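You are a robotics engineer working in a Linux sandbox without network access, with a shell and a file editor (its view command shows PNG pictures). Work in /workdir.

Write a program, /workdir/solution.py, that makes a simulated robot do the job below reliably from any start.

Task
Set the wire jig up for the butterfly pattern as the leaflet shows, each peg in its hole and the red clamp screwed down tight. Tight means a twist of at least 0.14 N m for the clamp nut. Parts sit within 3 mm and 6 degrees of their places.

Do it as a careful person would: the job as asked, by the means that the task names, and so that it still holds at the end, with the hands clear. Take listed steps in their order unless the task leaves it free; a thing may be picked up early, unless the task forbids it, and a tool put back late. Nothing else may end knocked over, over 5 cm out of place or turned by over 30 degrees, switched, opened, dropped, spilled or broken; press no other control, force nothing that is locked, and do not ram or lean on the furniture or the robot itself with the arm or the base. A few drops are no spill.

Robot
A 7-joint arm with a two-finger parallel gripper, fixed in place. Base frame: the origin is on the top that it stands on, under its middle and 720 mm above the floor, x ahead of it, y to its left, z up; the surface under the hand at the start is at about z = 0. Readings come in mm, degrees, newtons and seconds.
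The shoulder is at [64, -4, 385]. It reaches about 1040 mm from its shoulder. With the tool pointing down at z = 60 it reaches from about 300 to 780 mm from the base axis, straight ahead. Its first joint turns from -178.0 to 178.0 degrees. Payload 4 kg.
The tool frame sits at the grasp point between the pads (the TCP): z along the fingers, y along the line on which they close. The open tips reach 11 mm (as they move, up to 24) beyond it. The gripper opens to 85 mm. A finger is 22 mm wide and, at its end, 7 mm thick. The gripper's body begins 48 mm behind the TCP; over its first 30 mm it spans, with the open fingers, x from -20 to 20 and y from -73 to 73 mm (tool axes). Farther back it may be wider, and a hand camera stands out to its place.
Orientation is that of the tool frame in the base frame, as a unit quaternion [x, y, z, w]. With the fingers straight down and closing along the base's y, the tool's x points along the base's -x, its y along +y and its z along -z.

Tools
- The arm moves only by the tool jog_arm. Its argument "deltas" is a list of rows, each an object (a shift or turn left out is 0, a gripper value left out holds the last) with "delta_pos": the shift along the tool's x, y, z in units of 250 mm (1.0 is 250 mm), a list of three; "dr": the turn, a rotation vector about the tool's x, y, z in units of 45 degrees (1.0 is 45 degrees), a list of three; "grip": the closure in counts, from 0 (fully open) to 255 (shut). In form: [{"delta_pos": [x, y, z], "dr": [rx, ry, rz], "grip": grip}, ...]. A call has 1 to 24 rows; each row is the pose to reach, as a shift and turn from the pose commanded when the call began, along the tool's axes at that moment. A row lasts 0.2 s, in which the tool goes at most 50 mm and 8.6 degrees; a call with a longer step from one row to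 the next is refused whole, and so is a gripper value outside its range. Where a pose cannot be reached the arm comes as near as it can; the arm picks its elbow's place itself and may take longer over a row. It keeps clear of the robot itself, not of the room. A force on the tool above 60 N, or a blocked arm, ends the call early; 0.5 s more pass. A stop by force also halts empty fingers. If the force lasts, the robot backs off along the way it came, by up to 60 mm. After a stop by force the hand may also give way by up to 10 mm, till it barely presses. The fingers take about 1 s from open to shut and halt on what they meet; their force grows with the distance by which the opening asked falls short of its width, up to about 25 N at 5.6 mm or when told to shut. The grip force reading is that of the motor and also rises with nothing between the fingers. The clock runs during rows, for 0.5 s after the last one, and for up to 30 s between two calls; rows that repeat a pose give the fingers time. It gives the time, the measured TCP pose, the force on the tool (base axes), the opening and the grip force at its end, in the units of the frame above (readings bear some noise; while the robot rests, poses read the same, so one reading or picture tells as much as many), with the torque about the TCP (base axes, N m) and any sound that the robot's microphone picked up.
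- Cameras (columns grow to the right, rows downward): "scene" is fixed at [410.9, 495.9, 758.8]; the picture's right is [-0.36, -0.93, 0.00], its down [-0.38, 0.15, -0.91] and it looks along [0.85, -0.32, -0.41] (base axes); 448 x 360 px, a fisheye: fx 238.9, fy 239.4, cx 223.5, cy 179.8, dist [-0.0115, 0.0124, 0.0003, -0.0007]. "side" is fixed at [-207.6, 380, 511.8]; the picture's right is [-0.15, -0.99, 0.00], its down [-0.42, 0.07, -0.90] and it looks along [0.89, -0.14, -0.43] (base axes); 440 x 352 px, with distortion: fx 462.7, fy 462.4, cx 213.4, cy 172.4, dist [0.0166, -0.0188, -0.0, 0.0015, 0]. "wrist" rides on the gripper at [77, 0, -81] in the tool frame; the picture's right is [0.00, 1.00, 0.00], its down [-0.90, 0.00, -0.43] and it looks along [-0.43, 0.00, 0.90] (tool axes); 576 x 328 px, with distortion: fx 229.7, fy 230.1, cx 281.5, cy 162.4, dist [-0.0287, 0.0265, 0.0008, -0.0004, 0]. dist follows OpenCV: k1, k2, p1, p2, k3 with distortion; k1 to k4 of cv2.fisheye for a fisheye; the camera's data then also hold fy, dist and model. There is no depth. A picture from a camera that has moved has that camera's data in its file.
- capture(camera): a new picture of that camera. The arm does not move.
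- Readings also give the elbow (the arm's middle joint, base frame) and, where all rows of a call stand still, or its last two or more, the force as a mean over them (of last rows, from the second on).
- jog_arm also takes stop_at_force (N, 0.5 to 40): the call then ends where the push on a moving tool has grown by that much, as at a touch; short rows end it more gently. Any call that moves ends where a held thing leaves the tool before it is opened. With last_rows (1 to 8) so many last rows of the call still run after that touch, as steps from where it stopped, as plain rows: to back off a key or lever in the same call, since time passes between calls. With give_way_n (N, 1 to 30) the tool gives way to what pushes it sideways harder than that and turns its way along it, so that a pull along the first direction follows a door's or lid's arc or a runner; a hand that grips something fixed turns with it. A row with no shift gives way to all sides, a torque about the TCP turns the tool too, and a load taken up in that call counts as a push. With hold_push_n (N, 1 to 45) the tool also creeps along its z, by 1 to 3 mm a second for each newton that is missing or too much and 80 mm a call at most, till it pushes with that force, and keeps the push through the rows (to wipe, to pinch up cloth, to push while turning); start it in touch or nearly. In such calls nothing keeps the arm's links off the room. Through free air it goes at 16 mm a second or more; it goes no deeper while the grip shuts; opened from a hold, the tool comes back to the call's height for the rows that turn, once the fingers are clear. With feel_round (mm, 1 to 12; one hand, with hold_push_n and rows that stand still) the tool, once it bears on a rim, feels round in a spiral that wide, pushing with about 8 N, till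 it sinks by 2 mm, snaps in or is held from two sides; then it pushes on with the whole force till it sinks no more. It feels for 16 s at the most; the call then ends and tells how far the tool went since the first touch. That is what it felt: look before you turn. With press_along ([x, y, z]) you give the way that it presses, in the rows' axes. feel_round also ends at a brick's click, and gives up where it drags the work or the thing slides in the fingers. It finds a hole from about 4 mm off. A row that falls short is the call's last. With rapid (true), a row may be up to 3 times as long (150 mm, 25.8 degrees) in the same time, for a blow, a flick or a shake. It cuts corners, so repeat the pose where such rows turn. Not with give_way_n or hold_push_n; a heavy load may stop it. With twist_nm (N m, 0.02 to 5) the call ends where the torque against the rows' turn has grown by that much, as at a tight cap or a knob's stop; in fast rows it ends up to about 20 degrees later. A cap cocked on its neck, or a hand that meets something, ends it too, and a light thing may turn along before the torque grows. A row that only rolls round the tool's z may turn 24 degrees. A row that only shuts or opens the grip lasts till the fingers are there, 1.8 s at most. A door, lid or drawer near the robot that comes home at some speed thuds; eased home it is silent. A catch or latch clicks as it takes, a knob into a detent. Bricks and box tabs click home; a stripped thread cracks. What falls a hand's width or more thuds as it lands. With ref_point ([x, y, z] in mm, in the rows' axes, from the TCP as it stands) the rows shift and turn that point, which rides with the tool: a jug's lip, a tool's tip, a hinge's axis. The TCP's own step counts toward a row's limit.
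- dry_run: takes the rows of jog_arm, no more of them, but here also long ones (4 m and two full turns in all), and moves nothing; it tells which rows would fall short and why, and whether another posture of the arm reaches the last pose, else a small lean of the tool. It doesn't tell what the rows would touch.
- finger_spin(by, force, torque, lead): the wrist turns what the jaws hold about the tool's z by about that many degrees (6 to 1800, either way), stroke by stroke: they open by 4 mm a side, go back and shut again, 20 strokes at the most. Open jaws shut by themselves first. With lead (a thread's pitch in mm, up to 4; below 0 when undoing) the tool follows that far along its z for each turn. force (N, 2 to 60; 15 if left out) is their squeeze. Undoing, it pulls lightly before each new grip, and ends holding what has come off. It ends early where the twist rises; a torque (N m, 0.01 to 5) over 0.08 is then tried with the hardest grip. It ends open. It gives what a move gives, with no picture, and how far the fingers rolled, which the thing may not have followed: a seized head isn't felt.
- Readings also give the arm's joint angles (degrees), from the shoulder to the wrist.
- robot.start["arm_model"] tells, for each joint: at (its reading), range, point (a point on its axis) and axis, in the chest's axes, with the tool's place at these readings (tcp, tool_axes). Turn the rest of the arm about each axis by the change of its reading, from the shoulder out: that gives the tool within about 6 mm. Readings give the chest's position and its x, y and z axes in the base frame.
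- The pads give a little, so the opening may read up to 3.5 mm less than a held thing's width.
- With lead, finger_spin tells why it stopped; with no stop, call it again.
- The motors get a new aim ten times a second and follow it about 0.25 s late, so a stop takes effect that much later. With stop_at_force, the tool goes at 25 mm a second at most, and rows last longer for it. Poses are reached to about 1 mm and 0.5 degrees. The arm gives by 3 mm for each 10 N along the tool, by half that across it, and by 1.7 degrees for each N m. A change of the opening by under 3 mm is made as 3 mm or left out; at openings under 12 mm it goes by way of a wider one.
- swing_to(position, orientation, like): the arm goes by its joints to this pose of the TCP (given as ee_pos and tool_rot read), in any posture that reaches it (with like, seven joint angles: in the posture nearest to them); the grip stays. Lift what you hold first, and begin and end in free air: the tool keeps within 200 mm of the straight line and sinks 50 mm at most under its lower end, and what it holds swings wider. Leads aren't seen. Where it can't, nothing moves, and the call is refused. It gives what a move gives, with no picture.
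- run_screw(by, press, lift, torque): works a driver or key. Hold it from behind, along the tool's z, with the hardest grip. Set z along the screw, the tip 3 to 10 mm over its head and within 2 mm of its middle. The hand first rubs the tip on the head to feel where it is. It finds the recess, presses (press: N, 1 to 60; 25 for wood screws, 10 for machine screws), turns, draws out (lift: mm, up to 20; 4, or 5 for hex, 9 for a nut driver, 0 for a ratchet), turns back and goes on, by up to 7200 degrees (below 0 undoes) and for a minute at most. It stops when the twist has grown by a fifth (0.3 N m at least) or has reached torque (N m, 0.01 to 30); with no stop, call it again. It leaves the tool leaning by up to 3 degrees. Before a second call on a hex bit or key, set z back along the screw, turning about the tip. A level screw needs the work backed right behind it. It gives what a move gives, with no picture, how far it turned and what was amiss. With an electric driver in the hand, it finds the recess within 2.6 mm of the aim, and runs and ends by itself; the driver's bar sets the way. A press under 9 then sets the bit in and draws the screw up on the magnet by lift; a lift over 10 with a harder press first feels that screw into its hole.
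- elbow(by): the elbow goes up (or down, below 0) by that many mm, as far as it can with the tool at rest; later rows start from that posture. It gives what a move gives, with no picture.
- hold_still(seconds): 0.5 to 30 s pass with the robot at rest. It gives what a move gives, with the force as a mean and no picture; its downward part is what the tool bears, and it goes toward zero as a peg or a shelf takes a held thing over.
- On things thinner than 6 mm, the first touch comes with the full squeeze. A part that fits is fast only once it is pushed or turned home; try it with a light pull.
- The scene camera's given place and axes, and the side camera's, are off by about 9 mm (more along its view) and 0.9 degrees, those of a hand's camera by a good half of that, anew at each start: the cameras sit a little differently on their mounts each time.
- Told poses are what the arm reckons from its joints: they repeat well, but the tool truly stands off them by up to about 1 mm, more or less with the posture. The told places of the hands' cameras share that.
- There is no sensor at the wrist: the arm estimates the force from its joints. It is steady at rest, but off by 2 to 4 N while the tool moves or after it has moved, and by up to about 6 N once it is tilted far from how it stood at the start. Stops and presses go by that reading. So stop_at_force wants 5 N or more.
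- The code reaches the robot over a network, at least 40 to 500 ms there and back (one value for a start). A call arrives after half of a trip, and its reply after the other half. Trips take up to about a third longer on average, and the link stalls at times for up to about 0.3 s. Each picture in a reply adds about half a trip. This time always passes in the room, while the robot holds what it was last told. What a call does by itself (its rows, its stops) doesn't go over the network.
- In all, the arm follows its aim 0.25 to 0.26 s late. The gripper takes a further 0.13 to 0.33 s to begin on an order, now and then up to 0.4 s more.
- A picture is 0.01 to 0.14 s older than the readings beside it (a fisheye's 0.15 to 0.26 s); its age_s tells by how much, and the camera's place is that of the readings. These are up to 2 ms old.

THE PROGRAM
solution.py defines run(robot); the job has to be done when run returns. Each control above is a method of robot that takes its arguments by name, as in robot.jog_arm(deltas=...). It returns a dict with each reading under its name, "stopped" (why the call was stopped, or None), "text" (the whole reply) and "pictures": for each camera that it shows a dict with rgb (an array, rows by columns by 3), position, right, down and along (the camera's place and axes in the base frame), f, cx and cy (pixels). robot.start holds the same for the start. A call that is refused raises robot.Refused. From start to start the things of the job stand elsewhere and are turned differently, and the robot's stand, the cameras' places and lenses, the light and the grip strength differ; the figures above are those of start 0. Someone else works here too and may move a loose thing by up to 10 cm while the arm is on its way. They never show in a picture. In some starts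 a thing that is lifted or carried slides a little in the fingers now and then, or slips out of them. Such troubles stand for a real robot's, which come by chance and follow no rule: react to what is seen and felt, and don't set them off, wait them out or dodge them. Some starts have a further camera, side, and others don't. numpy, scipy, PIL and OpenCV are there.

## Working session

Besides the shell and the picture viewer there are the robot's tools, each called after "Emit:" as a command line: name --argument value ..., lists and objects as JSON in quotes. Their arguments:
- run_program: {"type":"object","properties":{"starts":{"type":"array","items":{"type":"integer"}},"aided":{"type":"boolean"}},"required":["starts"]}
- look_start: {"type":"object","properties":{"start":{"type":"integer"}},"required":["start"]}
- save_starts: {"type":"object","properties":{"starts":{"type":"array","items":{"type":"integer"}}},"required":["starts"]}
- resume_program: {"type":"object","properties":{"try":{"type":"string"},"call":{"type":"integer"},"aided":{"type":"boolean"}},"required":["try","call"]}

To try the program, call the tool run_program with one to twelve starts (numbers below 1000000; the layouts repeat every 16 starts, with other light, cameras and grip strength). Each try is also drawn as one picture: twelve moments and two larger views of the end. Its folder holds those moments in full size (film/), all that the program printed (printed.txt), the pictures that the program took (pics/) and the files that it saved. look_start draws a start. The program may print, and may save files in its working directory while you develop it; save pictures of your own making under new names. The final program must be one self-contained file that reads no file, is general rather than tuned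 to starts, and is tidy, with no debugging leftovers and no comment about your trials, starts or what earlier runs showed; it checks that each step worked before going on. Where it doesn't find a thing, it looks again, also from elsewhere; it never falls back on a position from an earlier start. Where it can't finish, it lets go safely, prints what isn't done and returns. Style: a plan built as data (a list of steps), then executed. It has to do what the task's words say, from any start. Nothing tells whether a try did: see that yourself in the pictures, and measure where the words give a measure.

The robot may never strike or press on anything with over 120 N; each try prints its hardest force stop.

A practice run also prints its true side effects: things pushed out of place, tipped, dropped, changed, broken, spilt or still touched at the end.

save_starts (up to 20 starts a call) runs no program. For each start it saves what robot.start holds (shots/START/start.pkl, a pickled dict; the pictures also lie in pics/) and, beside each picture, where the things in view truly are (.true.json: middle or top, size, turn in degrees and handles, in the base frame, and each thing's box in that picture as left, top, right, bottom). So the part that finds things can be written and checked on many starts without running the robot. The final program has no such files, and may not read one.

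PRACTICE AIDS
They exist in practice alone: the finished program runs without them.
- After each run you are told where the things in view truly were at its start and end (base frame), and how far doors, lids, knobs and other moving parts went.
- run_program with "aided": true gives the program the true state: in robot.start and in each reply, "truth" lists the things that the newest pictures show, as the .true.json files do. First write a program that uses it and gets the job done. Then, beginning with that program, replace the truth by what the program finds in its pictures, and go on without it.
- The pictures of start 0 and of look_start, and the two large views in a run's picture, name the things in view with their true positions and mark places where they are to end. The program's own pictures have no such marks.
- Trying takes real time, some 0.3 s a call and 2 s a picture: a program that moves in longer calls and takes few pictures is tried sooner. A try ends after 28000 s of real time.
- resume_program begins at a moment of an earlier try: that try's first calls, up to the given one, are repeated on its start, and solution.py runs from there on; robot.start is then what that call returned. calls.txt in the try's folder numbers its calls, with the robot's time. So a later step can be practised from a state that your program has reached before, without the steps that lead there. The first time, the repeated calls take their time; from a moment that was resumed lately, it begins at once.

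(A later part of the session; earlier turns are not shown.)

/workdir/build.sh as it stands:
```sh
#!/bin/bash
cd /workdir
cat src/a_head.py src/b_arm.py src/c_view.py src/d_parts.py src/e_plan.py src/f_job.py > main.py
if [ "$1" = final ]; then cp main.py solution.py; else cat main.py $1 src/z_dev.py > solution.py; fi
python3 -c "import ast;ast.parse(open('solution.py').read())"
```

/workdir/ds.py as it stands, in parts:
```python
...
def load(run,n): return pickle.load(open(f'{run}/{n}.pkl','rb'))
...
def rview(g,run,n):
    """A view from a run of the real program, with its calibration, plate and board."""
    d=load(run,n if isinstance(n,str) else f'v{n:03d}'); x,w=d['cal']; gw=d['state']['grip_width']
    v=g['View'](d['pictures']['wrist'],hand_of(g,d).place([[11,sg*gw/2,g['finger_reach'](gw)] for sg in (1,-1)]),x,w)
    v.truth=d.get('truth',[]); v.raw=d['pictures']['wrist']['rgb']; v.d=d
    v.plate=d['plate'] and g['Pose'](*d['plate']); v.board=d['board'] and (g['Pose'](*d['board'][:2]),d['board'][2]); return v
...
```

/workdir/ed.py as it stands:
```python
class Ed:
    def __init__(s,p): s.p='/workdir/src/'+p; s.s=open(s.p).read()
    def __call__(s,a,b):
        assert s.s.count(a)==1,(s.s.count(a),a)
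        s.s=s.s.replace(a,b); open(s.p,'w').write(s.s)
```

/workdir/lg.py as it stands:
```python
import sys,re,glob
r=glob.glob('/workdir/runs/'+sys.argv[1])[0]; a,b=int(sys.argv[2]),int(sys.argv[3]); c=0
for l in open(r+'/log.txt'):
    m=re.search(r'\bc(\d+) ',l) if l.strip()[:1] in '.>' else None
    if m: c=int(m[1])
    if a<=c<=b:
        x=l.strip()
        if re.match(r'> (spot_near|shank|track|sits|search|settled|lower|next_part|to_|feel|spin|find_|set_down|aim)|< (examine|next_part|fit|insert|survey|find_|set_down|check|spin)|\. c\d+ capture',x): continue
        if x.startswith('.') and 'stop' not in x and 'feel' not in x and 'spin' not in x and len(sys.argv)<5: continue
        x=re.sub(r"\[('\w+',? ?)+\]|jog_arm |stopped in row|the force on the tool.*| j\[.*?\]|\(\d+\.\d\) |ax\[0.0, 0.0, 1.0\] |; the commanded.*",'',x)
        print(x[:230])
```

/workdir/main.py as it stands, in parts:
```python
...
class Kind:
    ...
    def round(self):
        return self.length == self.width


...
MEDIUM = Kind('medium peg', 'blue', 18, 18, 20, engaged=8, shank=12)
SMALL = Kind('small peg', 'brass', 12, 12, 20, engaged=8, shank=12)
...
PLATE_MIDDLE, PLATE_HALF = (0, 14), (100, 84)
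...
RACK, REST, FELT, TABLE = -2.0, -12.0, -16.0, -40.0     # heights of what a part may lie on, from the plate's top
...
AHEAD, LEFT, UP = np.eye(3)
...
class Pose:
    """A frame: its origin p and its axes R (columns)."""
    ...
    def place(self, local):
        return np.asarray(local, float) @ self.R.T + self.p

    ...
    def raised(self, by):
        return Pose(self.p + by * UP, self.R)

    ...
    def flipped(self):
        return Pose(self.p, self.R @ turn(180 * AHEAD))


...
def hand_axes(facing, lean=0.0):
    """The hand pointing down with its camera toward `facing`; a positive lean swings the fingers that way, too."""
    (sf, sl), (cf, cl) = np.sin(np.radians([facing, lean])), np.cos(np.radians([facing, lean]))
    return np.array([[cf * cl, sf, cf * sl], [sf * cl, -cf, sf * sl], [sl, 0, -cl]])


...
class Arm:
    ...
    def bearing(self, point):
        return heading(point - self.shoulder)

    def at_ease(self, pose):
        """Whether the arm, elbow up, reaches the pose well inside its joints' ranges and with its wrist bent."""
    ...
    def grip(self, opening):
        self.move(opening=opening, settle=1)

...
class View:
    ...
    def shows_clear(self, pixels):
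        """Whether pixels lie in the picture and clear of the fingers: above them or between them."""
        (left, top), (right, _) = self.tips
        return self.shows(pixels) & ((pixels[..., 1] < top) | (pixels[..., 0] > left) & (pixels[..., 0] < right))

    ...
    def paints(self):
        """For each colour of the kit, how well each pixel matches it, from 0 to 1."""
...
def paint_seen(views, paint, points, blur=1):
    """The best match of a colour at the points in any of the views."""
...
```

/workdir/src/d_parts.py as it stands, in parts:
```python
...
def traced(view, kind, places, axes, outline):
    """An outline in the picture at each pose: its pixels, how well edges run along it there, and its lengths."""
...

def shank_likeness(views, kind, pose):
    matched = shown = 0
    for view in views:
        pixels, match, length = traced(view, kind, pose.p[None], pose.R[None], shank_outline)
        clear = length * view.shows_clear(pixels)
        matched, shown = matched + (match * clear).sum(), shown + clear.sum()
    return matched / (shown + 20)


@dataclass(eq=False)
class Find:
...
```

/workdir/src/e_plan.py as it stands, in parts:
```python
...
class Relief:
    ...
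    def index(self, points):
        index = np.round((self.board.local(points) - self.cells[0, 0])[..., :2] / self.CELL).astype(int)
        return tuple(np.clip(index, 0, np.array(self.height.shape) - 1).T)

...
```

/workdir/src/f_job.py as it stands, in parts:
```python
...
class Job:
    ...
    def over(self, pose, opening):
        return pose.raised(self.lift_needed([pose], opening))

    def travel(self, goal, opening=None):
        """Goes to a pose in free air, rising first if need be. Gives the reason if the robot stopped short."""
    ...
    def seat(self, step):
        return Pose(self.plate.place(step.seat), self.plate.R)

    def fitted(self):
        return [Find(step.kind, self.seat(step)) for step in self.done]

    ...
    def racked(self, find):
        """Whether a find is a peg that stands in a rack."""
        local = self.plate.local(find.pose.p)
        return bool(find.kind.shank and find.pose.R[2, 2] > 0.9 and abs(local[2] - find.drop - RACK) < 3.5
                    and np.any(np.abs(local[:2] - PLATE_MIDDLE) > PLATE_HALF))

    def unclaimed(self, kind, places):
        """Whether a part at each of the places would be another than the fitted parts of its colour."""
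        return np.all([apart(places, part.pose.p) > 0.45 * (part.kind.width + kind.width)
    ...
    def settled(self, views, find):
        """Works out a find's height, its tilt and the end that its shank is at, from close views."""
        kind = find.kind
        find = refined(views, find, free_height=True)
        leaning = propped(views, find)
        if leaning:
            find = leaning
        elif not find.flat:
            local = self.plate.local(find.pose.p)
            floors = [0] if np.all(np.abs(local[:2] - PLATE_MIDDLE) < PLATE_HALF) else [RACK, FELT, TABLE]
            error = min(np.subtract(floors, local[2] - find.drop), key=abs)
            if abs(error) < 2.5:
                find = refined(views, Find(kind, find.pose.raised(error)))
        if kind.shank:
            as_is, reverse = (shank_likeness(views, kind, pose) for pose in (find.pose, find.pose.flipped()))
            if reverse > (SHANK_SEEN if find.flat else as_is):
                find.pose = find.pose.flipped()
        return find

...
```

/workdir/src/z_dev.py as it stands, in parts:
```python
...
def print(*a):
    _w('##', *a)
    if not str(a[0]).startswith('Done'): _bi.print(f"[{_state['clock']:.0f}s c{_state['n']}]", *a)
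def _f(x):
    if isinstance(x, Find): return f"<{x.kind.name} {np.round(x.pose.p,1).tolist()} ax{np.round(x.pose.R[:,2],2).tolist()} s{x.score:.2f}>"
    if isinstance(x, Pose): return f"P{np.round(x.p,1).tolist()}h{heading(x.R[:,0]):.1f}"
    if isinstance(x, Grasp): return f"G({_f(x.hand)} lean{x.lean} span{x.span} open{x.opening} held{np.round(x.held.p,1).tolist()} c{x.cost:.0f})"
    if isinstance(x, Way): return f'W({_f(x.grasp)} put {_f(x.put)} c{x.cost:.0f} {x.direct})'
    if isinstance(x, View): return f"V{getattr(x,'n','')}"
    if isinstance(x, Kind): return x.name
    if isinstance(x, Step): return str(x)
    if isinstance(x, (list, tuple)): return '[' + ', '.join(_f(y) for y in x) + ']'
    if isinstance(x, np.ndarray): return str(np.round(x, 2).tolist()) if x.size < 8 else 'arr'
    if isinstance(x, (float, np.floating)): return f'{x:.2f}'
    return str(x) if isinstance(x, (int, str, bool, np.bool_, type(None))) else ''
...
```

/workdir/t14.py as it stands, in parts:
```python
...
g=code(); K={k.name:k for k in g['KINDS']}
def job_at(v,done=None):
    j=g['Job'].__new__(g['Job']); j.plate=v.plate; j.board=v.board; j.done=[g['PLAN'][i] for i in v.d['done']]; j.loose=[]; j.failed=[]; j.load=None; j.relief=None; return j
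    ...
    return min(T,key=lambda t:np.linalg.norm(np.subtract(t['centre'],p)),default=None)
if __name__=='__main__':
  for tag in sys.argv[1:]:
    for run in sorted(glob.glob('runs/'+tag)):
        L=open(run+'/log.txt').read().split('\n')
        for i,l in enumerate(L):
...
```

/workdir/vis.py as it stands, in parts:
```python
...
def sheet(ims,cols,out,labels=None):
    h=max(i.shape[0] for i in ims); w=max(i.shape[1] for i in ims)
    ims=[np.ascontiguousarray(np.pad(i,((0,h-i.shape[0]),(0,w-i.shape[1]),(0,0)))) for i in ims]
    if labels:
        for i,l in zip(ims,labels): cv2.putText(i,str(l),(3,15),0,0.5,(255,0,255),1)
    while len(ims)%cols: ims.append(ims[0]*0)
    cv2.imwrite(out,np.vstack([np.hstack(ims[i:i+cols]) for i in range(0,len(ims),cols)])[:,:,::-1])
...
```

View /workdir/view/v.png

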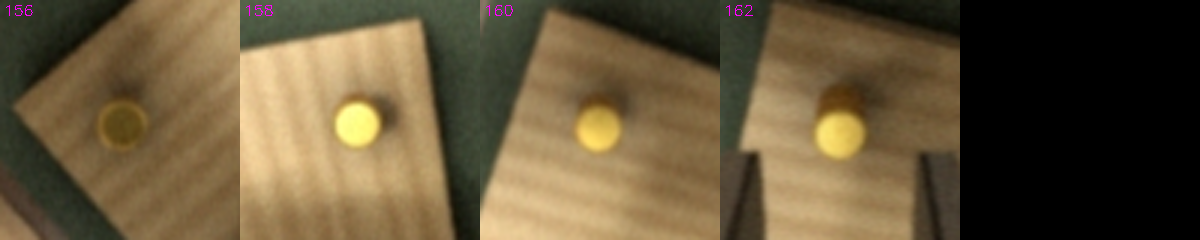

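```bash
cd /workdir && python3 - <<'E'
from ed import Ed
r=Ed('d_parts.py')
r("""def shank_likeness(views, kind, pose):
    matched = shown = 0
    for view in views:
        pixels, match, length = traced(view, kind, pose.p[None], pose.R[None], shank_outline)
        clear = length * view.shows_clear(pixels)
        matched, shown = matched + (match * clear).sum(), shown + clear.sum()
""",'''def shank_likeness(views, kind, pose):
    """How well the views show a bare steel shank where a peg in this pose has it."""
    matched = shown = 0
    tip = pose.place(-(kind.height / 2 + kind.shank - 1) * UP)
    for view in views:
        pixels, match, length = traced(view, kind, pose.p[None], pose.R[None], shank_outline)
        clear = length * view.shows_clear(pixels)
        bare = 1 - 0.7 * paint_seen([view], kind.paint, tip, 3)
        matched, shown = matched + bare * (match * clear).sum(), shown + clear.sum()
''')
r=Ed('f_job.py')
r("""        elif not find.flat:
            local = self.plate.local(find.pose.p)
            floors = [0] if np.all(np.abs(local[:2] - PLATE_MIDDLE) < PLATE_HALF) else [RACK, FELT, TABLE]
            error = min(np.subtract(floors, local[2] - find.drop), key=abs)
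""","""        else:
            local = self.plate.local(find.pose.p)
            floors = [0] if np.all(np.abs(local[:2] - PLATE_MIDDLE) < PLATE_HALF) else [RACK, FELT, TABLE]
            rises = [find.drop, find.drop + kind.shank * find.flat]
            error = min((floor + rise - local[2] for floor, rise in product(floors, rises)), key=abs)
""")
E
./build.sh; python3 t14.py '018*' '019*'
cat > x3.py <<'E'
import random as _rnd
_dropped=set(); _aim=Job.aim; _P=0.45; _flipped=set()
def _aim2(self, step, held, axes):
    if self.load and step not in _dropped:
        _dropped.add(step); rnd=_rnd.Random(str(self.robot.start['pictures']['wrist']['rgb'].sum())+str(step))
        if rnd.random()<(_P if step.kind in (SMALL,MEDIUM) else 0.8):
            arm=self.arm; frac=rnd.choice([0,rnd.random(),rnd.random(),1])
            goal=self.over(Pose(self.seat(step).p-axes@held,axes).raised(40),arm.opening)
            path=[arm.pose]+arm.path(arm.pose,goal,20); k=round(frac*(len(path)-1))
            for _ in range(30):
                R=hand_axes(arm.bearing(path[k].p)+rnd.uniform(-80,80),rnd.choice([-1,1])*rnd.uniform(15,35))
                p=self.over(Pose(path[k].p,R),50)
                if arm.at_ease(p): break
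            else: p=path[k]
            self.travel(p); arm.grip(min(85,self.load[1].span+10)); arm.grip(0)
            print(f'DROP {step.kind.name} at',np.round(self.plate.local(arm.pose.p)[:2]))
            return None
    return _aim(self, step, held, axes)
Job.aim=_aim2
_co=Job.carry_out
def _co2(self,step):
    try: _co(self,step)
    except Stuck as e:
        print('STUCK',e); _state['stuck']=_state.get('stuck',0)+1
        if _state['stuck']>1: raise
Job.carry_out=_co2
_set=Job.settled
def _set2(self,views,find):
    f=_set(self,views,find)
    if f.kind.shank and not f.flat and not _flipped and np.linalg.norm(f.pose.p-getattr(self,'_last',0))>0:
        _flipped.add(f.kind); f.pose=f.pose.flipped(); print('FLIP',f.kind.name)
    return f
Job.settled=_set2
E
sed -i "s/if not str(a\[0\]).startswith('Done')/if not str(a[0]).startswith('Done') and not ('did not reach' in str(a[0]) and _state.get('prev','').startswith('DROP'))/; s/^def _f(x):/    _state['prev'] = str(a[0])\ndef _f(x):/" src/z_dev.py; ./build.sh x3.py
```

```text
018_start8 V44, large peg d0 s0.47>0.47 err [-0.8 -0.2 -0.1] tilt 0/0 0.3s 
018_start9 V203 small peg d101 s0.50>0.50 err [1.  1.2 0.7] tilt 90/90 0.3s 
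018_start9 V209 small peg d0 s0.41>0.41 err [1.8 1.4 0.7] tilt 90/90 0.3s 
018_start9 V219 small peg d1 s0.41>0.41 err [0.5 1.2 0.7] tilt 90/90 0.3s 
019_start11 V404 clamp d1 s0.56>0.80 err [-0.9 -1.  -0. ] tilt 17/18 1.3s 
019_start12 V368 clamp d25 s0.43>0.75 err [0.2 0.2 0. ] tilt 30/31 1.3s 
```

Emit:
run_program --starts '[16,17,18,19]' --aided true

```text
start 16: the program ran to its end; ended at 1517 s after 622 calls; force stops 0; side effects: none; picture: runs/020_start16/film.png
truly, at the start (base frame, mm): large peg middle [705.0, 140.0, 42.0], turned -180.0 degrees; large peg middle [305.0, 140.0, 42.0], turned -180.0 degrees; medium peg middle [763.0, 140.0, 42.0], turned -180.0 degrees; medium peg middle [363.0, 140.0, 42.0], turned -180.0 degrees; medium peg middle [705.0, 198.0, 42.0], turned -180.0 degrees; medium peg middle [305.0, 198.0, 42.0], turned -180.0 degrees; small peg middle [763.0, 198.0, 42.0], turned 180.0 degrees; small peg middle [363.0, 198.0, 42.0], turned 180.0 degrees; small peg middle [705.0, 256.0, 42.0], turned 180.0 degrees; small peg middle [305.0, 256.0, 42.0], turned 180.0 degrees; small peg middle [763.0, 256.0, 42.0], turned 180.0 degrees; small peg middle [363.0, 256.0, 42.0], turned 180.0 degrees; wire clamp middle [734.0, 68.0, 34.0], turned 180.0 degrees; clamp nut middle [334.0, 68.0, 34.0], turned 180.0 degrees; wire jig plate middle [534.0, 173.0, 43.0], turned 180.0 degrees; wire jig project board middle [534.0, 153.0, 19.0], turned 180.0 degrees
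truly, at the end (base frame, mm): large peg middle [613.0, 275.0, 38.0], turned -172.0 degrees; large peg middle [594.0, 129.0, 44.0], turned 165.0 degrees; medium peg middle [574.0, 209.0, 44.0], turned 180.0 degrees; medium peg middle [494.0, 209.0, 44.0], turned 6.0 degrees; medium peg middle [534.0, 189.0, 44.0], turned 180.0 degrees; medium peg middle [534.0, 149.0, 44.0], turned 150.0 degrees; small peg middle [614.0, 169.0, 44.0], turned -169.0 degrees; small peg middle [514.0, 109.0, 44.0], turned 165.0 degrees; small peg middle [554.0, 109.0, 44.0], turned 180.0 degrees; small peg middle [494.0, 169.0, 44.0], turned 149.0 degrees; small peg middle [574.0, 169.0, 44.0], turned 180.0 degrees; small peg middle [391.0, 187.0, 30.0], turned 5.0 degrees; wire clamp middle [734.0, 68.0, 34.0], turned -178.0 degrees; clamp nut middle [334.0, 68.0, 34.0], turned 180.0 degrees; wire jig plate middle [534.0, 173.0, 43.0], turned -180.0 degrees; wire jig project board middle [534.0, 153.0, 19.0], turned 180.0 degrees
[91s c39] DROP large peg at [ 60. -30.]
[191s c83] FLIP large peg
[215s c86] The large peg did not come up in the hand.
[255s c101] Laying the large peg on the felt for a better grip.
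[301s c117] Laying the large peg on the felt for a better grip.
[348s c133] Laying the large peg on the felt for a better grip.
[379s c145] The large peg did not come up in the hand.
[424s c160] Laying the large peg on the felt for a better grip.
[465s c173] The large peg did not come up in the hand.
[503s c184] The large peg did not come up in the hand.
[544s c196] The large peg did not come up in the hand.
[588s c211] Laying the large peg on the felt for a better grip.
[595s c215] STUCK the large peg could not be fitted
[667s c256] DROP medium peg at [-112.  -15.]
[701s c270] Laying the medium peg on the felt for a better grip.
[729s c284] The medium peg did not come up in the hand.
[777s c303] Laying the medium peg on the felt for a better grip.
[825s c319] Laying the medium peg on the felt for a better grip.
[845s c329] No way to grip the medium peg where it lies.
[936s c368] The medium peg did not come up in the hand.
[974s c382] Laying the medium peg on the felt for a better grip.
[1047s c416] DROP small peg at [227.  39.]
[1252s c522] DROP small peg at [-93.  23.]
[1281s c533] The small peg did not come up in the hand.
[1309s c544] The small peg did not come up in the hand.
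[1333s c554] The small peg did not come up in the hand.
[1363s c565] The small peg did not come up in the hand.
[1392s c576] The small peg did not come up in the hand.
[1420s c586] The small peg did not come up in the hand.
[1451s c597] The small peg did not come up in the hand.
[1482s c608] The small peg did not come up in the hand.
[1513s c619] The small peg did not come up in the hand.
[1516s c621] STUCK the small peg could not be fitted
[1516s c621] Stopping: the small peg could not be fitted
[1517s c622] Not done: fit the large peg at (-60, -30); fit the small peg at (-80, 10); fit the clamp at (0, 81); fit the clamp nut at (0, 81); tighten the clamp nut at (0, 81)
felt 0

start 17: the program ran to its end; ended at 839 s after 330 calls; force stops 0; side effects: none; picture: runs/020_start17/film.png
truly, at the start (base frame, mm): large peg middle [655.0, 140.0, 42.0], turned -180.0 degrees; large peg middle [255.0, 140.0, 42.0], turned -180.0 degrees; medium peg middle [713.0, 140.0, 42.0], turned -180.0 degrees; medium peg middle [313.0, 140.0, 42.0], turned -180.0 degrees; medium peg middle [655.0, 198.0, 42.0], turned -180.0 degrees; medium peg middle [255.0, 198.0, 42.0], turned -180.0 degrees; small peg middle [713.0, 198.0, 42.0], turned 180.0 degrees; small peg middle [313.0, 198.0, 42.0], turned 180.0 degrees; small peg middle [655.0, 256.0, 42.0], turned 180.0 degrees; small peg middle [255.0, 256.0, 42.0], turned 180.0 degrees; small peg middle [713.0, 256.0, 42.0], turned 180.0 degrees; small peg middle [313.0, 256.0, 42.0], turned 180.0 degrees; wire clamp middle [684.0, 68.0, 34.0], turned 180.0 degrees; clamp nut middle [284.0, 68.0, 34.0], turned 180.0 degrees; wire jig plate middle [484.0, 173.0, 43.0], turned 180.0 degrees; wire jig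 project board middle [484.0, 153.0, 19.0], turned 180.0 degrees
truly, at the end (base frame, mm): large peg middle [544.0, 129.0, 56.0], turned -24.0 degrees; large peg middle [561.0, 278.0, 38.0], turned 180.0 degrees; medium peg middle [524.0, 209.0, 44.0], turned -165.0 degrees; medium peg middle [313.0, 140.0, 42.0], turned 180.0 degrees; medium peg middle [621.0, 253.0, 33.0], turned -45.0 degrees; medium peg middle [255.0, 198.0, 42.0], turned -180.0 degrees; small peg middle [713.0, 198.0, 42.0], turned 180.0 degrees; small peg middle [313.0, 198.0, 42.0], turned -180.0 degrees; small peg middle [655.0, 256.0, 42.0], turned 180.0 degrees; small peg middle [255.0, 256.0, 42.0], turned 180.0 degrees; small peg middle [713.0, 256.0, 42.0], turned -180.0 degrees; small peg middle [313.0, 256.0, 42.0], turned -180.0 degrees; wire clamp middle [684.0, 68.0, 34.0], turned 180.0 degrees; clamp nut middle [284.0, 68.0, 34.0], turned 180.0 degrees; wire jig plate middle [484.0, 173.0, 43.0], turned 180.0 degrees; wire jig project board middle [484.0, 153.0, 19.0], turned 180.0 degrees
[92s c40] DROP large peg at [ 60. -30.]
[152s c72] DROP large peg at [-131.  -24.]
[167s c80] FLIP large peg
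[188s c83] The large peg did not come up in the hand.
[224s c97] The large peg did not come up in the hand.
[260s c110] Laying the large peg on the felt for a better grip.
[292s c122] The large peg did not come up in the hand.
[322s c134] The large peg did not come up in the hand.
[364s c148] Laying the large peg on the felt for a better grip.
[410s c164] Laying the large peg on the felt for a better grip.
[457s c180] Laying the large peg on the felt for a better grip.
[488s c192] The large peg did not come up in the hand.
[491s c194] STUCK the large peg could not be fitted
[532s c217] STOP stopped in row 4: the held thing left the tool; the commanded pose is now the me
[532s c217] The medium peg did not reach its place.
[579s c233] The medium peg did not come up in the hand.
[613s c246] Laying the medium peg on the felt for a better grip.
[652s c260] The medium peg did not come up in the hand.
[684s c272] The medium peg did not come up in the hand.
[714s c283] The medium peg did not come up in the hand.
[745s c294] The medium peg did not come up in the hand.
[774s c305] The medium peg did not come up in the hand.
[805s c316] The medium peg did not come up in the hand.
[836s c327] The medium peg did not come up in the hand.
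[838s c329] STUCK the medium peg could not be fitted
[838s c329] Stopping: the medium peg could not be fitted
[839s c330] Not done: fit the large peg at (-60, -30); fit the medium peg at (0, 30); fit the medium peg at (0, -10); fit the medium peg at (-40, 50); fit the small peg at (80, 10); fit the small peg at (40, 10); fit the small peg at (20, -50); fit the small peg at (-20, -50); fit the small peg at (-40, 10); fit the small peg at (-80, 10); fit the clamp at (0, 81); fit the clamp nut at (0, 81); tighten the clamp nut at (0, 81)
felt 1

start 18: the program ran to its end; ended at 1718 s after 796 calls; force stops 0; side effects: none; picture: runs/020_start18/film.png
truly, at the start (base frame, mm): large peg middle [655.0, 190.0, 42.0], turned -180.0 degrees; large peg middle [255.0, 190.0, 42.0], turned -180.0 degrees; medium peg middle [713.0, 190.0, 42.0], turned -180.0 degrees; medium peg middle [313.0, 190.0, 42.0], turned -180.0 degrees; medium peg middle [655.0, 248.0, 42.0], turned -180.0 degrees; medium peg middle [255.0, 248.0, 42.0], turned -180.0 degrees; small peg middle [713.0, 248.0, 42.0], turned 180.0 degrees; small peg middle [313.0, 248.0, 42.0], turned 180.0 degrees; small peg middle [655.0, 306.0, 42.0], turned 180.0 degrees; small peg middle [255.0, 306.0, 42.0], turned 180.0 degrees; small peg middle [713.0, 306.0, 42.0], turned 180.0 degrees; small peg middle [313.0, 306.0, 42.0], turned 180.0 degrees; wire clamp middle [684.0, 118.0, 34.0], turned 180.0 degrees; clamp nut middle [284.0, 118.0, 34.0], turned 180.0 degrees; wire jig leaflet middle [483.0, -65.0, 133.0], turned -179.0 degrees; wire jig plate middle [484.0, 223.0, 43.0], turned 180.0 degrees
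truly, at the end (base frame, mm): large peg middle [544.0, 179.0, 44.0], turned 180.0 degrees; large peg middle [424.0, 179.0, 56.0], turned 148.0 degrees; medium peg middle [524.0, 259.0, 44.0], turned -152.0 degrees; medium peg middle [484.0, 199.0, 44.0], turned -167.0 degrees; medium peg middle [484.0, 239.0, 44.0], turned 70.0 degrees; medium peg middle [444.0, 259.0, 44.0], turned 63.0 degrees; small peg middle [524.0, 218.0, 44.0], turned 81.0 degrees; small peg middle [444.0, 219.0, 44.0], turned 165.0 degrees; small peg middle [504.0, 159.0, 44.0], turned 165.0 degrees; small peg middle [404.0, 219.0, 44.0], turned -23.0 degrees; small peg middle [564.0, 219.0, 44.0], turned -113.0 degrees; small peg middle [350.0, 278.0, 30.0], turned -150.0 degrees; wire clamp middle [484.0, 290.0, 45.0], turned -180.0 degrees; clamp nut middle [509.0, 230.0, 46.0], turned -128.0 degrees; wire jig plate middle [484.0, 223.0, 43.0], turned 180.0 degrees; wire jig project board middle [484.0, 203.0, 19.0], turned 180.0 degrees
t [-56.  50.]
[338s c177] Laying the medium peg on the felt for a better grip.
[373s c191] The medium peg did not come up in the hand.
[396s c202] The medium peg did not come up in the hand.
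[460s c238] DROP small peg at [179.  68.]
[493s c252] Laying the small peg on the felt for a better grip.
[563s c285] DROP small peg at [40. 10.]
[595s c299] Laying the small peg on the felt for a better grip.
[686s c351] DROP small peg at [-129.   57.]
[720s c362] The small peg did not come up in the hand.
[750s c373] The small peg did not come up in the hand.
[780s c384] The small peg did not come up in the hand.
[812s c394] The small peg did not come up in the hand.
[843s c405] The small peg did not come up in the hand.
[876s c416] The small peg did not come up in the hand.
[908s c427] The small peg did not come up in the hand.
[942s c438] The small peg did not come up in the hand.
[975s c449] The small peg did not come up in the hand.
[977s c451] STUCK the small peg could not be fitted
[1007s c460] The small peg did not come up in the hand.
[1038s c471] The small peg did not come up in the hand.
[1069s c482] The small peg did not come up in the hand.
[1099s c493] The small peg did not come up in the hand.
[1126s c505] The small peg did not come up in the hand.
[1153s c517] The small peg did not come up in the hand.
[1179s c528] The small peg did not come up in the hand.
[1204s c538] The small peg did not come up in the hand.
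[1217s c546] No way to grip the small peg where it lies.
[1280s c581] No way to grip the small peg where it lies.
[1308s c593] No way to grip the small peg where it lies.
[1349s c616] DROP small peg at [-78.  11.]
[1387s c630] Laying the small peg on the felt for a better grip.
[1507s c694] DROP clamp nut at [ 4. 83.]
[1532s c704] The clamp nut did not come up in the hand.
[1553s c715] The clamp nut did not come up in the hand.
[1574s c725] The clamp nut did not come up in the hand.
[1596s c737] The clamp nut did not come up in the hand.
[1623s c748] The clamp nut did not come up in the hand.
[1644s c759] The clamp nut did not come up in the hand.
[1667s c770] The clamp nut did not come up in the hand.
[1688s c781] The clamp nut did not come up in the hand.
[1715s c793] The clamp nut did not come up in the hand.
[1717s c795] STUCK the clamp nut could not be fitted
[1717s c795] Stopping: the clamp nut could not be fitted
[1718s c796] Not done: fit the small peg at (-20, -50); fit the clamp nut at (0, 81); tighten the clamp nut at (0, 81)
felt 0

start 19: the program crashed; ended at 1753 s after 751 calls; force stops 0; side effects: jig nut on the floor; picture: runs/020_start19/film.png
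truly, at the start (base frame, mm): large peg middle [655.0, 240.0, 42.0], turned -180.0 degrees; large peg middle [255.0, 240.0, 42.0], turned -180.0 degrees; medium peg middle [713.0, 240.0, 42.0], turned -180.0 degrees; medium peg middle [313.0, 240.0, 42.0], turned -180.0 degrees; medium peg middle [655.0, 298.0, 42.0], turned -180.0 degrees; medium peg middle [255.0, 298.0, 42.0], turned -180.0 degrees; small peg middle [713.0, 298.0, 42.0], turned 180.0 degrees; small peg middle [313.0, 298.0, 42.0], turned 180.0 degrees; small peg middle [655.0, 356.0, 42.0], turned 180.0 degrees; small peg middle [255.0, 356.0, 42.0], turned 180.0 degrees; small peg middle [713.0, 356.0, 42.0], turned 180.0 degrees; small peg middle [313.0, 356.0, 42.0], turned 180.0 degrees; wire clamp middle [684.0, 168.0, 34.0], turned 180.0 degrees; clamp nut middle [284.0, 168.0, 34.0], turned 180.0 degrees; wire jig plate middle [484.0, 273.0, 43.0], turned 180.0 degrees; wire jig project board middle [484.0, 253.0, 19.0], turned 180.0 degrees
truly, at the end (base frame, mm): large peg middle [546.0, 228.0, 56.0], turned 111.0 degrees; large peg middle [424.0, 229.0, 44.0], turned -52.0 degrees; medium peg middle [524.0, 309.0, 44.0], turned -164.0 degrees; medium peg middle [484.0, 249.0, 44.0], turned 165.0 degrees; medium peg middle [484.0, 289.0, 44.0], turned 76.0 degrees; medium peg middle [444.0, 309.0, 44.0], turned 165.0 degrees; small peg middle [524.0, 269.0, 44.0], turned 111.0 degrees; small peg middle [464.0, 209.0, 44.0], turned 165.0 degrees; small peg middle [504.0, 209.0, 44.0], turned 107.0 degrees; small peg middle [404.0, 269.0, 44.0], turned -27.0 degrees; small peg middle [564.0, 269.0, 44.0], turned -180.0 degrees; small peg middle [444.0, 269.0, 44.0], turned 150.0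 degrees; wire clamp middle [485.0, 340.0, 45.0], turned 180.0 degrees; clamp nut middle [26.0, 707.0, -714.0], turned 27.0 degrees; wire jig plate middle [484.0, 273.0, 43.0], turned 180.0 degrees; wire jig project board middle [484.0, 253.0, 19.0], turned -180.0 degrees
g
[1665s c714] STOP the jaws are shut, and hold nothing
[1667s c715] STOP the jaws are shut, and hold nothing
[1670s c716] STOP the jaws are shut, and hold nothing
[1672s c717] STOP the jaws are shut, and hold nothing
[1675s c718] STOP the jaws are shut, and hold nothing
[1677s c719] STOP the jaws are shut, and hold nothing
[1680s c720] STOP the jaws are shut, and hold nothing
[1682s c721] STOP the jaws are shut, and hold nothing
[1685s c722] STOP the jaws are shut, and hold nothing
[1687s c723] STOP the jaws are shut, and hold nothing
[1690s c724] STOP the jaws are shut, and hold nothing
[1692s c725] STOP the jaws are shut, and hold nothing
[1695s c726] STOP the jaws are shut, and hold nothing
[1697s c727] STOP the jaws are shut, and hold nothing
[1700s c728] STOP the jaws are shut, and hold nothing
[1702s c729] STOP the jaws are shut, and hold nothing
[1704s c730] STOP the jaws are shut, and hold nothing
[1707s c731] STOP the jaws are shut, and hold nothing
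[1710s c732] STOP the jaws are shut, and hold nothing
[1712s c733] STOP the jaws are shut, and hold nothing
[1714s c734] STOP the jaws are shut, and hold nothing
[1717s c735] STOP the jaws are shut, and hold nothing
[1720s c736] STOP the jaws are shut, and hold nothing
[1722s c737] STOP the jaws are shut, and hold nothing
[1724s c738] STOP the jaws are shut, and hold nothing
[1727s c739] STOP the jaws are shut, and hold nothing
[1729s c740] STOP the jaws are shut, and hold nothing
[1732s c741] STOP the jaws are shut, and hold nothing
[1734s c742] STOP the jaws are shut, and hold nothing
[1738s c745] The nut is not down tight yet.
felt 2
Traceback (most recent call last):
  File "solution.py", line 1467, in run
    try: _run(_Proxy(robot))
         ~~~~^^^^^^^^^^^^^^^
  File "solution.py", line 1370, in run
    job.carry_out(step)
    ~~~~~~~~~~~~~^^^^^^
  File "solution.py", line 1398, in _co2
    try: _co(self,step)
         ~~~^^^^^^^^^^^
  File "solution.py", line 1343, in carry_out
    getattr(self, step.action)(step)
    ~~~~~~~~~~~~~~~~~~~~~~~~~~^^^^^^
  File "solution.py", line 1436, in g
    try: r = fn(*a, **k)
             ~~^^^^^^^^^
  File "solution.py", line 1336, in tighten
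    self.done.remove(started)
    ~~~~~~~~~~~~~~~~^^^^^^^^^
ValueError: list.remove(x): x not in list
```

```bash
cd /workdir; python3 lg.py 020_start17 215 285 | grep -v "track_plate\|to_seat None\|shank_like" | cut -c1-200
```

```text
< take True
> insert t531 c216  fit the medium peg at (0, 30) P[483.5, 189.6, 67.3]h29.9
. c217 t532.5 7 [] [521.4, 191.2, 111.7] F[0.7, 0.2, 0.6] w0.0 g20.9  4: the held thing left the tool
< aim None
## The medium peg did not reach its place.
> examine t535 c219  medium peg [521.58, 191.17, 40.45]
< search [<medium peg [617.9, 164.1, 33.4] ax[0.51, 0.86, 0.0] s0.66>]
< search [<medium peg [618.0, 164.4, 33.4] ax[0.46, 0.89, 0.0] s0.63>]
< settled <medium peg [618.0, 164.4, 33.4] ax[-0.46, -0.89, -0.0] s0.63>
< to_seat W(G(P[603.6, 259.0, 51.6]h90.0 lean35 span18 open30 held[-0.0, 0.0, 22.1] c177) put P[483.9, 207.7, 63.1]h89.9 c203 True)
< to_seat W(G(P[611.7, 263.6, 51.9]h135.0 lean30 span18 open30 held[0.7, 0.0, 21.7] c41) put P[483.9, 208.0, 61.9]h89.9 c69 True)
< to_seat W(G(P[603.6, 281.4, 51.6]h-90.0 lean35 span18 open30 held[-2.5, 0.0, 20.4] c46) put P[483.9, 207.7, 60.1]h89.9 c153 True)
< to_seat W(G(P[595.6, 279.8, 51.9]h-45.0 lean30 span18 open30 held[0.7, 0.0, 21.7] c36) put P[483.9, 208.0, 61.9]h89.9 c63 True)
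< to_felt W(G(P[610.2, 149.5, 51.1]h-117.3 lean-40 span18 open25 held[-1.6, 0.0, 24.3] c129) put P[591.7, 283.6, 52.1]h135.0 c220 False)
> take t560 c231  <medium peg [618.0, 164.4, 33.4] ax[-0.46, -0.89, -0.0] s0.63> G(P[610.2, 149.5, 51.1]h-117.3 lean-40 span18 open25 held[-1.6, 0.0, 24.3] c129)
. c233 t578.8 14  [610.0, 149.3, 56.5] F[0.3, -0.1, 1.9] w25.1 g0.0  14: 
< lower 5.40
< take False
## The medium peg did not come up in the hand.
> examine t581 c235  medium peg [617.72, 164.16, 40.45]
< search [<medium peg [617.6, 164.6, 33.4] ax[0.48, 0.88, 0.0] s0.62>]
< settled <medium peg [617.6, 164.6, 33.4] ax[-0.48, -0.88, -0.0] s0.62>
< to_seat W(G(P[603.6, 259.0, 51.6]h90.0 lean35 span18 open30 held[-0.0, 0.0, 22.1] c177) put P[483.9, 207.5, 63.1]h89.9 c203 True)
< to_seat W(G(P[611.7, 263.6, 51.9]h135.0 lean30 span18 open30 held[0.7, 0.0, 21.7] c41) put P[483.9, 207.9, 61.9]h89.9 c69 True)
< to_seat W(G(P[603.6, 281.4, 51.6]h-90.0 lean35 span18 open30 held[-2.5, 0.0, 20.4] c46) put P[483.9, 207.5, 60.1]h89.9 c153 True)
< to_seat W(G(P[595.6, 279.8, 51.9]h-45.0 lean30 span18 open30 held[0.7, 0.0, 21.7] c36) put P[483.9, 207.9, 61.9]h89.9 c63 True)
< to_felt W(G(P[609.3, 149.3, 51.9]h61.4 lean30 span18 open25 held[5.9, 0.0, 24.7] c102) put P[591.3, 284.0, 52.9]h-45.0 c185 False)
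> take t593 c241  <medium peg [617.6, 164.6, 33.4] ax[-0.48, -0.88, -0.0] s0.62> G(P[609.3, 149.3, 51.9]h61.4 lean30 span18 open25 held[5.9, 0.0, 24.7] c102)
. c243 t609.1 14  [610.0, 148.4, 54.8] F[0.0, 0.0, 5.9] w25.7 g0.0
< lower 2.89
< take True
## Laying the medium peg on the felt for a better grip.
. c248 t620.0 24  [592.7, 283.5, 80.7] F[0.7, -0.1, 4.0] w18.1 g26.0  9: 
< lower 80.25
> examine t626 c251  medium peg [605.07, 271.11, 40.45]
< search [<medium peg [617.4, 249.5, 33.4] ax[0.73, 0.68, 0.0] s0.66>]
< settled <medium peg [617.5, 249.5, 33.4] ax[-0.7, -0.71, -0.0] s0.66>
< to_seat W(G(P[603.6, 259.0, 51.6]h90.0 lean35 span18 open30 held[-0.0, 0.0, 22.1] c177) put P[484.2, 207.7, 63.1]h90.0 c203 True)
< to_seat W(G(P[611.7, 263.6, 51.9]h135.0 lean30 span18 open30 held[0.7, 0.0, 21.7] c41) put P[484.2, 208.0, 61.9]h90.0 c69 True)
< to_seat W(G(P[603.6, 281.4, 51.6]h-90.0 lean35 span18 open30 held[-2.5, 0.0, 20.4] c46) put P[484.2, 207.7, 60.1]h90.0 c153 True)
< to_seat W(G(P[595.6, 279.8, 51.9]h-45.0 lean30 span18 open30 held[0.7, 0.0, 21.7] c36) put P[484.2, 208.0, 61.9]h90.0 c63 True)
< to_felt W(G(P[611.1, 243.1, 50.3]h45.4 lean0 span18 open30 held[9.0, 0.0, 16.9] c13) put P[597.3, 278.0, 51.3]h-45.0 c88 False)
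> take t637 c257  <medium peg [617.5, 249.5, 33.4] ax[-0.7, -0.71, -0.0] s0.66> G(P[611.1, 243.1, 50.3]h45.4 lean0 span18 open30 held[9.0, 0.0, 16.9] c13)
< spot_near <medium peg [617.7, 250.0, 33.4] ax[-0.68, -0.73, -0.0] s0.59>
. c260 t652.0 14  [611.7, 242.4, 62.0] F[0.2, 0.0, 2.5] w30.8 g0.1  13: 
< lower 11.69
< take False
## The medium peg did not come up in the hand.
> examine t656 c263  medium peg [617.79, 248.93, 40.45]
< search [<medium peg [617.1, 249.6, 33.4] ax[0.7, 0.71, 0.0] s0.66>]
< settled <medium peg [617.1, 249.6, 33.4] ax[-0.7, -0.71, -0.0] s0.66>
< to_seat W(G(P[603.6, 259.0, 51.6]h90.0 lean35 span18 open30 held[-0.0, 0.0, 22.1] c177) put P[484.2, 207.9, 63.1]h89.9 c203 True)
< to_seat W(G(P[611.7, 263.6, 51.9]h135.0 lean30 span18 open30 held[0.7, 0.0, 21.7] c41) put P[484.2, 208.2, 61.9]h89.9 c69 True)
< to_seat W(G(P[603.6, 281.4, 51.6]h-90.0 lean35 span18 open30 held[-2.5, 0.0, 20.4] c46) put P[484.2, 207.9, 60.1]h89.9 c153 True)
< to_seat W(G(P[595.6, 279.8, 51.9]h-45.0 lean30 span18 open30 held[0.7, 0.0, 21.7] c36) put P[484.2, 208.2, 61.9]h89.9 c63 True)
< to_felt W(G(P[613.9, 246.4, 50.5]h45.4 lean-5 span18 open25 held[6.0, 0.0, 16.6] c21) put P[600.4, 274.9, 51.5]h-45.0 c96 False)
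> take t669 c269  <medium peg [617.1, 249.6, 33.4] ax[-0.7, -0.71, -0.0] s0.66> G(P[613.9, 246.4, 50.5]h45.4 lean-5 span18 open25 held[6.0, 0.0, 16.6] c21)
< spot_near <medium peg [617.2, 249.8, 33.4] ax[-0.68, -0.73, -0.0] s0.63>
. c272 t683.7 14  [614.6, 246.5, 63.0] F[-0.8, -0.1, 3.1] w25.1 g0.1  12: 
< lower 12.52
< take False
## The medium peg did not come up in the hand.
> examine t686 c274  medium peg [617.74, 249.78, 40.45]
< search [<medium peg [617.0, 249.6, 33.4] ax[0.7, 0.71, 0.0] s0.64>]
< settled <medium peg [617.0, 249.6, 33.4] ax[-0.7, -0.71, -0.0] s0.64>
< to_seat W(G(P[603.6, 259.0, 51.6]h90.0 lean35 span18 open30 held[-0.0, 0.0, 22.1] c177) put P[484.3, 208.1, 63.1]h89.9 c203 True)
< to_seat W(G(P[611.7, 263.6, 51.9]h135.0 lean30 span18 open30 held[0.7, 0.0, 21.7] c41) put P[484.3, 208.5, 61.9]h89.9 c69 True)
< to_seat W(G(P[603.6, 281.4, 51.6]h-90.0 lean35 span18 open30 held[-2.5, 0.0, 20.4] c46) put P[484.3, 208.1, 60.1]h89.9 c153 True)
< to_seat W(G(P[595.6, 279.8, 51.9]h-45.0 lean30 span18 open30 held[0.7, 0.0, 21.7] c36) put P[484.3, 208.5, 61.9]h89.9 c63 True)
< to_felt W(G(P[609.8, 242.2, 51.6]h45.4 lean15 span18 open25 held[5.3, -0.0, 20.3] c28) put P[596.3, 279.0, 52.6]h-45.0 c107 False)
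> take t699 c280  <medium peg [617.0, 249.6, 33.4] ax[-0.7, -0.71, -0.0] s0.64> G(P[609.8, 242.2, 51.6]h45.4 lean15 span18 open25 held[5.3, -0.0, 20.3] c28)
< spot_near <medium peg [617.2, 250.1, 33.4] ax[-0.68, -0.73, -0.0] s0.62>
. c283 t714.0 14  [609.7, 241.4, 59.0] F[-0.9, -0.2, 1.8] w25.7 g0.1  14: 
< lower 7.36
< take False
## The medium peg did not come up in the hand.
> examine t716 c285  medium peg [616.74, 248.95, 40.45]
```

```bash
cd /workdir && cat > t15.py <<'E'
from t14 import *; from vis import sheet; import cv2
def overview(run,upto=9999):
    L=open(run+'/log.txt').read(); ms=[[int(x.strip()[1:]) for x in m.split(',')] for m in re.findall(r'> find_board .*?\[(V.*?)\]',L)]
    return [rview(g,run,n) for n in [m for m in ms if m[-1]<=upto][-1]]
if __name__=='__main__':
    run=R(sys.argv[1]); ns=list(map(int,sys.argv[2:])); views=[rview(g,run,n) for n in ns]; j=job_at(views[-1]); ov=overview(run,ns[0])
    rel=g['Relief'](*j.board,j.plate,ov+views,j.fitted())
    h=np.clip((rel.height-10)*5,0,255).astype('u1').T[::-1][80:-80,80:-80]
    sheet([np.repeat(cv2.resize(h,None,fx=3,fy=3,interpolation=0)[...,None],3,2),np.hstack([views[-1].raw,np.repeat((views[-1].paints['felt']*255).astype('u1')[...,None],3,2)])],1,'view/v.png')
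    for y in (230,240): print([int(rel.height[rel.index(np.array([[x,y,0]]))][0]) for x in range(578,650,2)])
E
python3 t15.py 020_start17 253 255 257
```

```text
[40, 40, 40, 40, 24, 24, 24, 24, 24, 24, 24, 24, 24, 24, 24, 24, 24, 24, 24, 24, 24, 24, 24, 24, 24, 24, 24, 24, 24, 24, 38, 38, 38, 38, 38, 38]
[40, 40, 40, 40, 24, 24, 24, 24, 24, 24, 24, 24, 24, 24, 24, 24, 24, 24, 24, 24, 24, 24, 24, 24, 24, 24, 24, 24, 24, 24, 38, 38, 38, 38, 38, 38]
```

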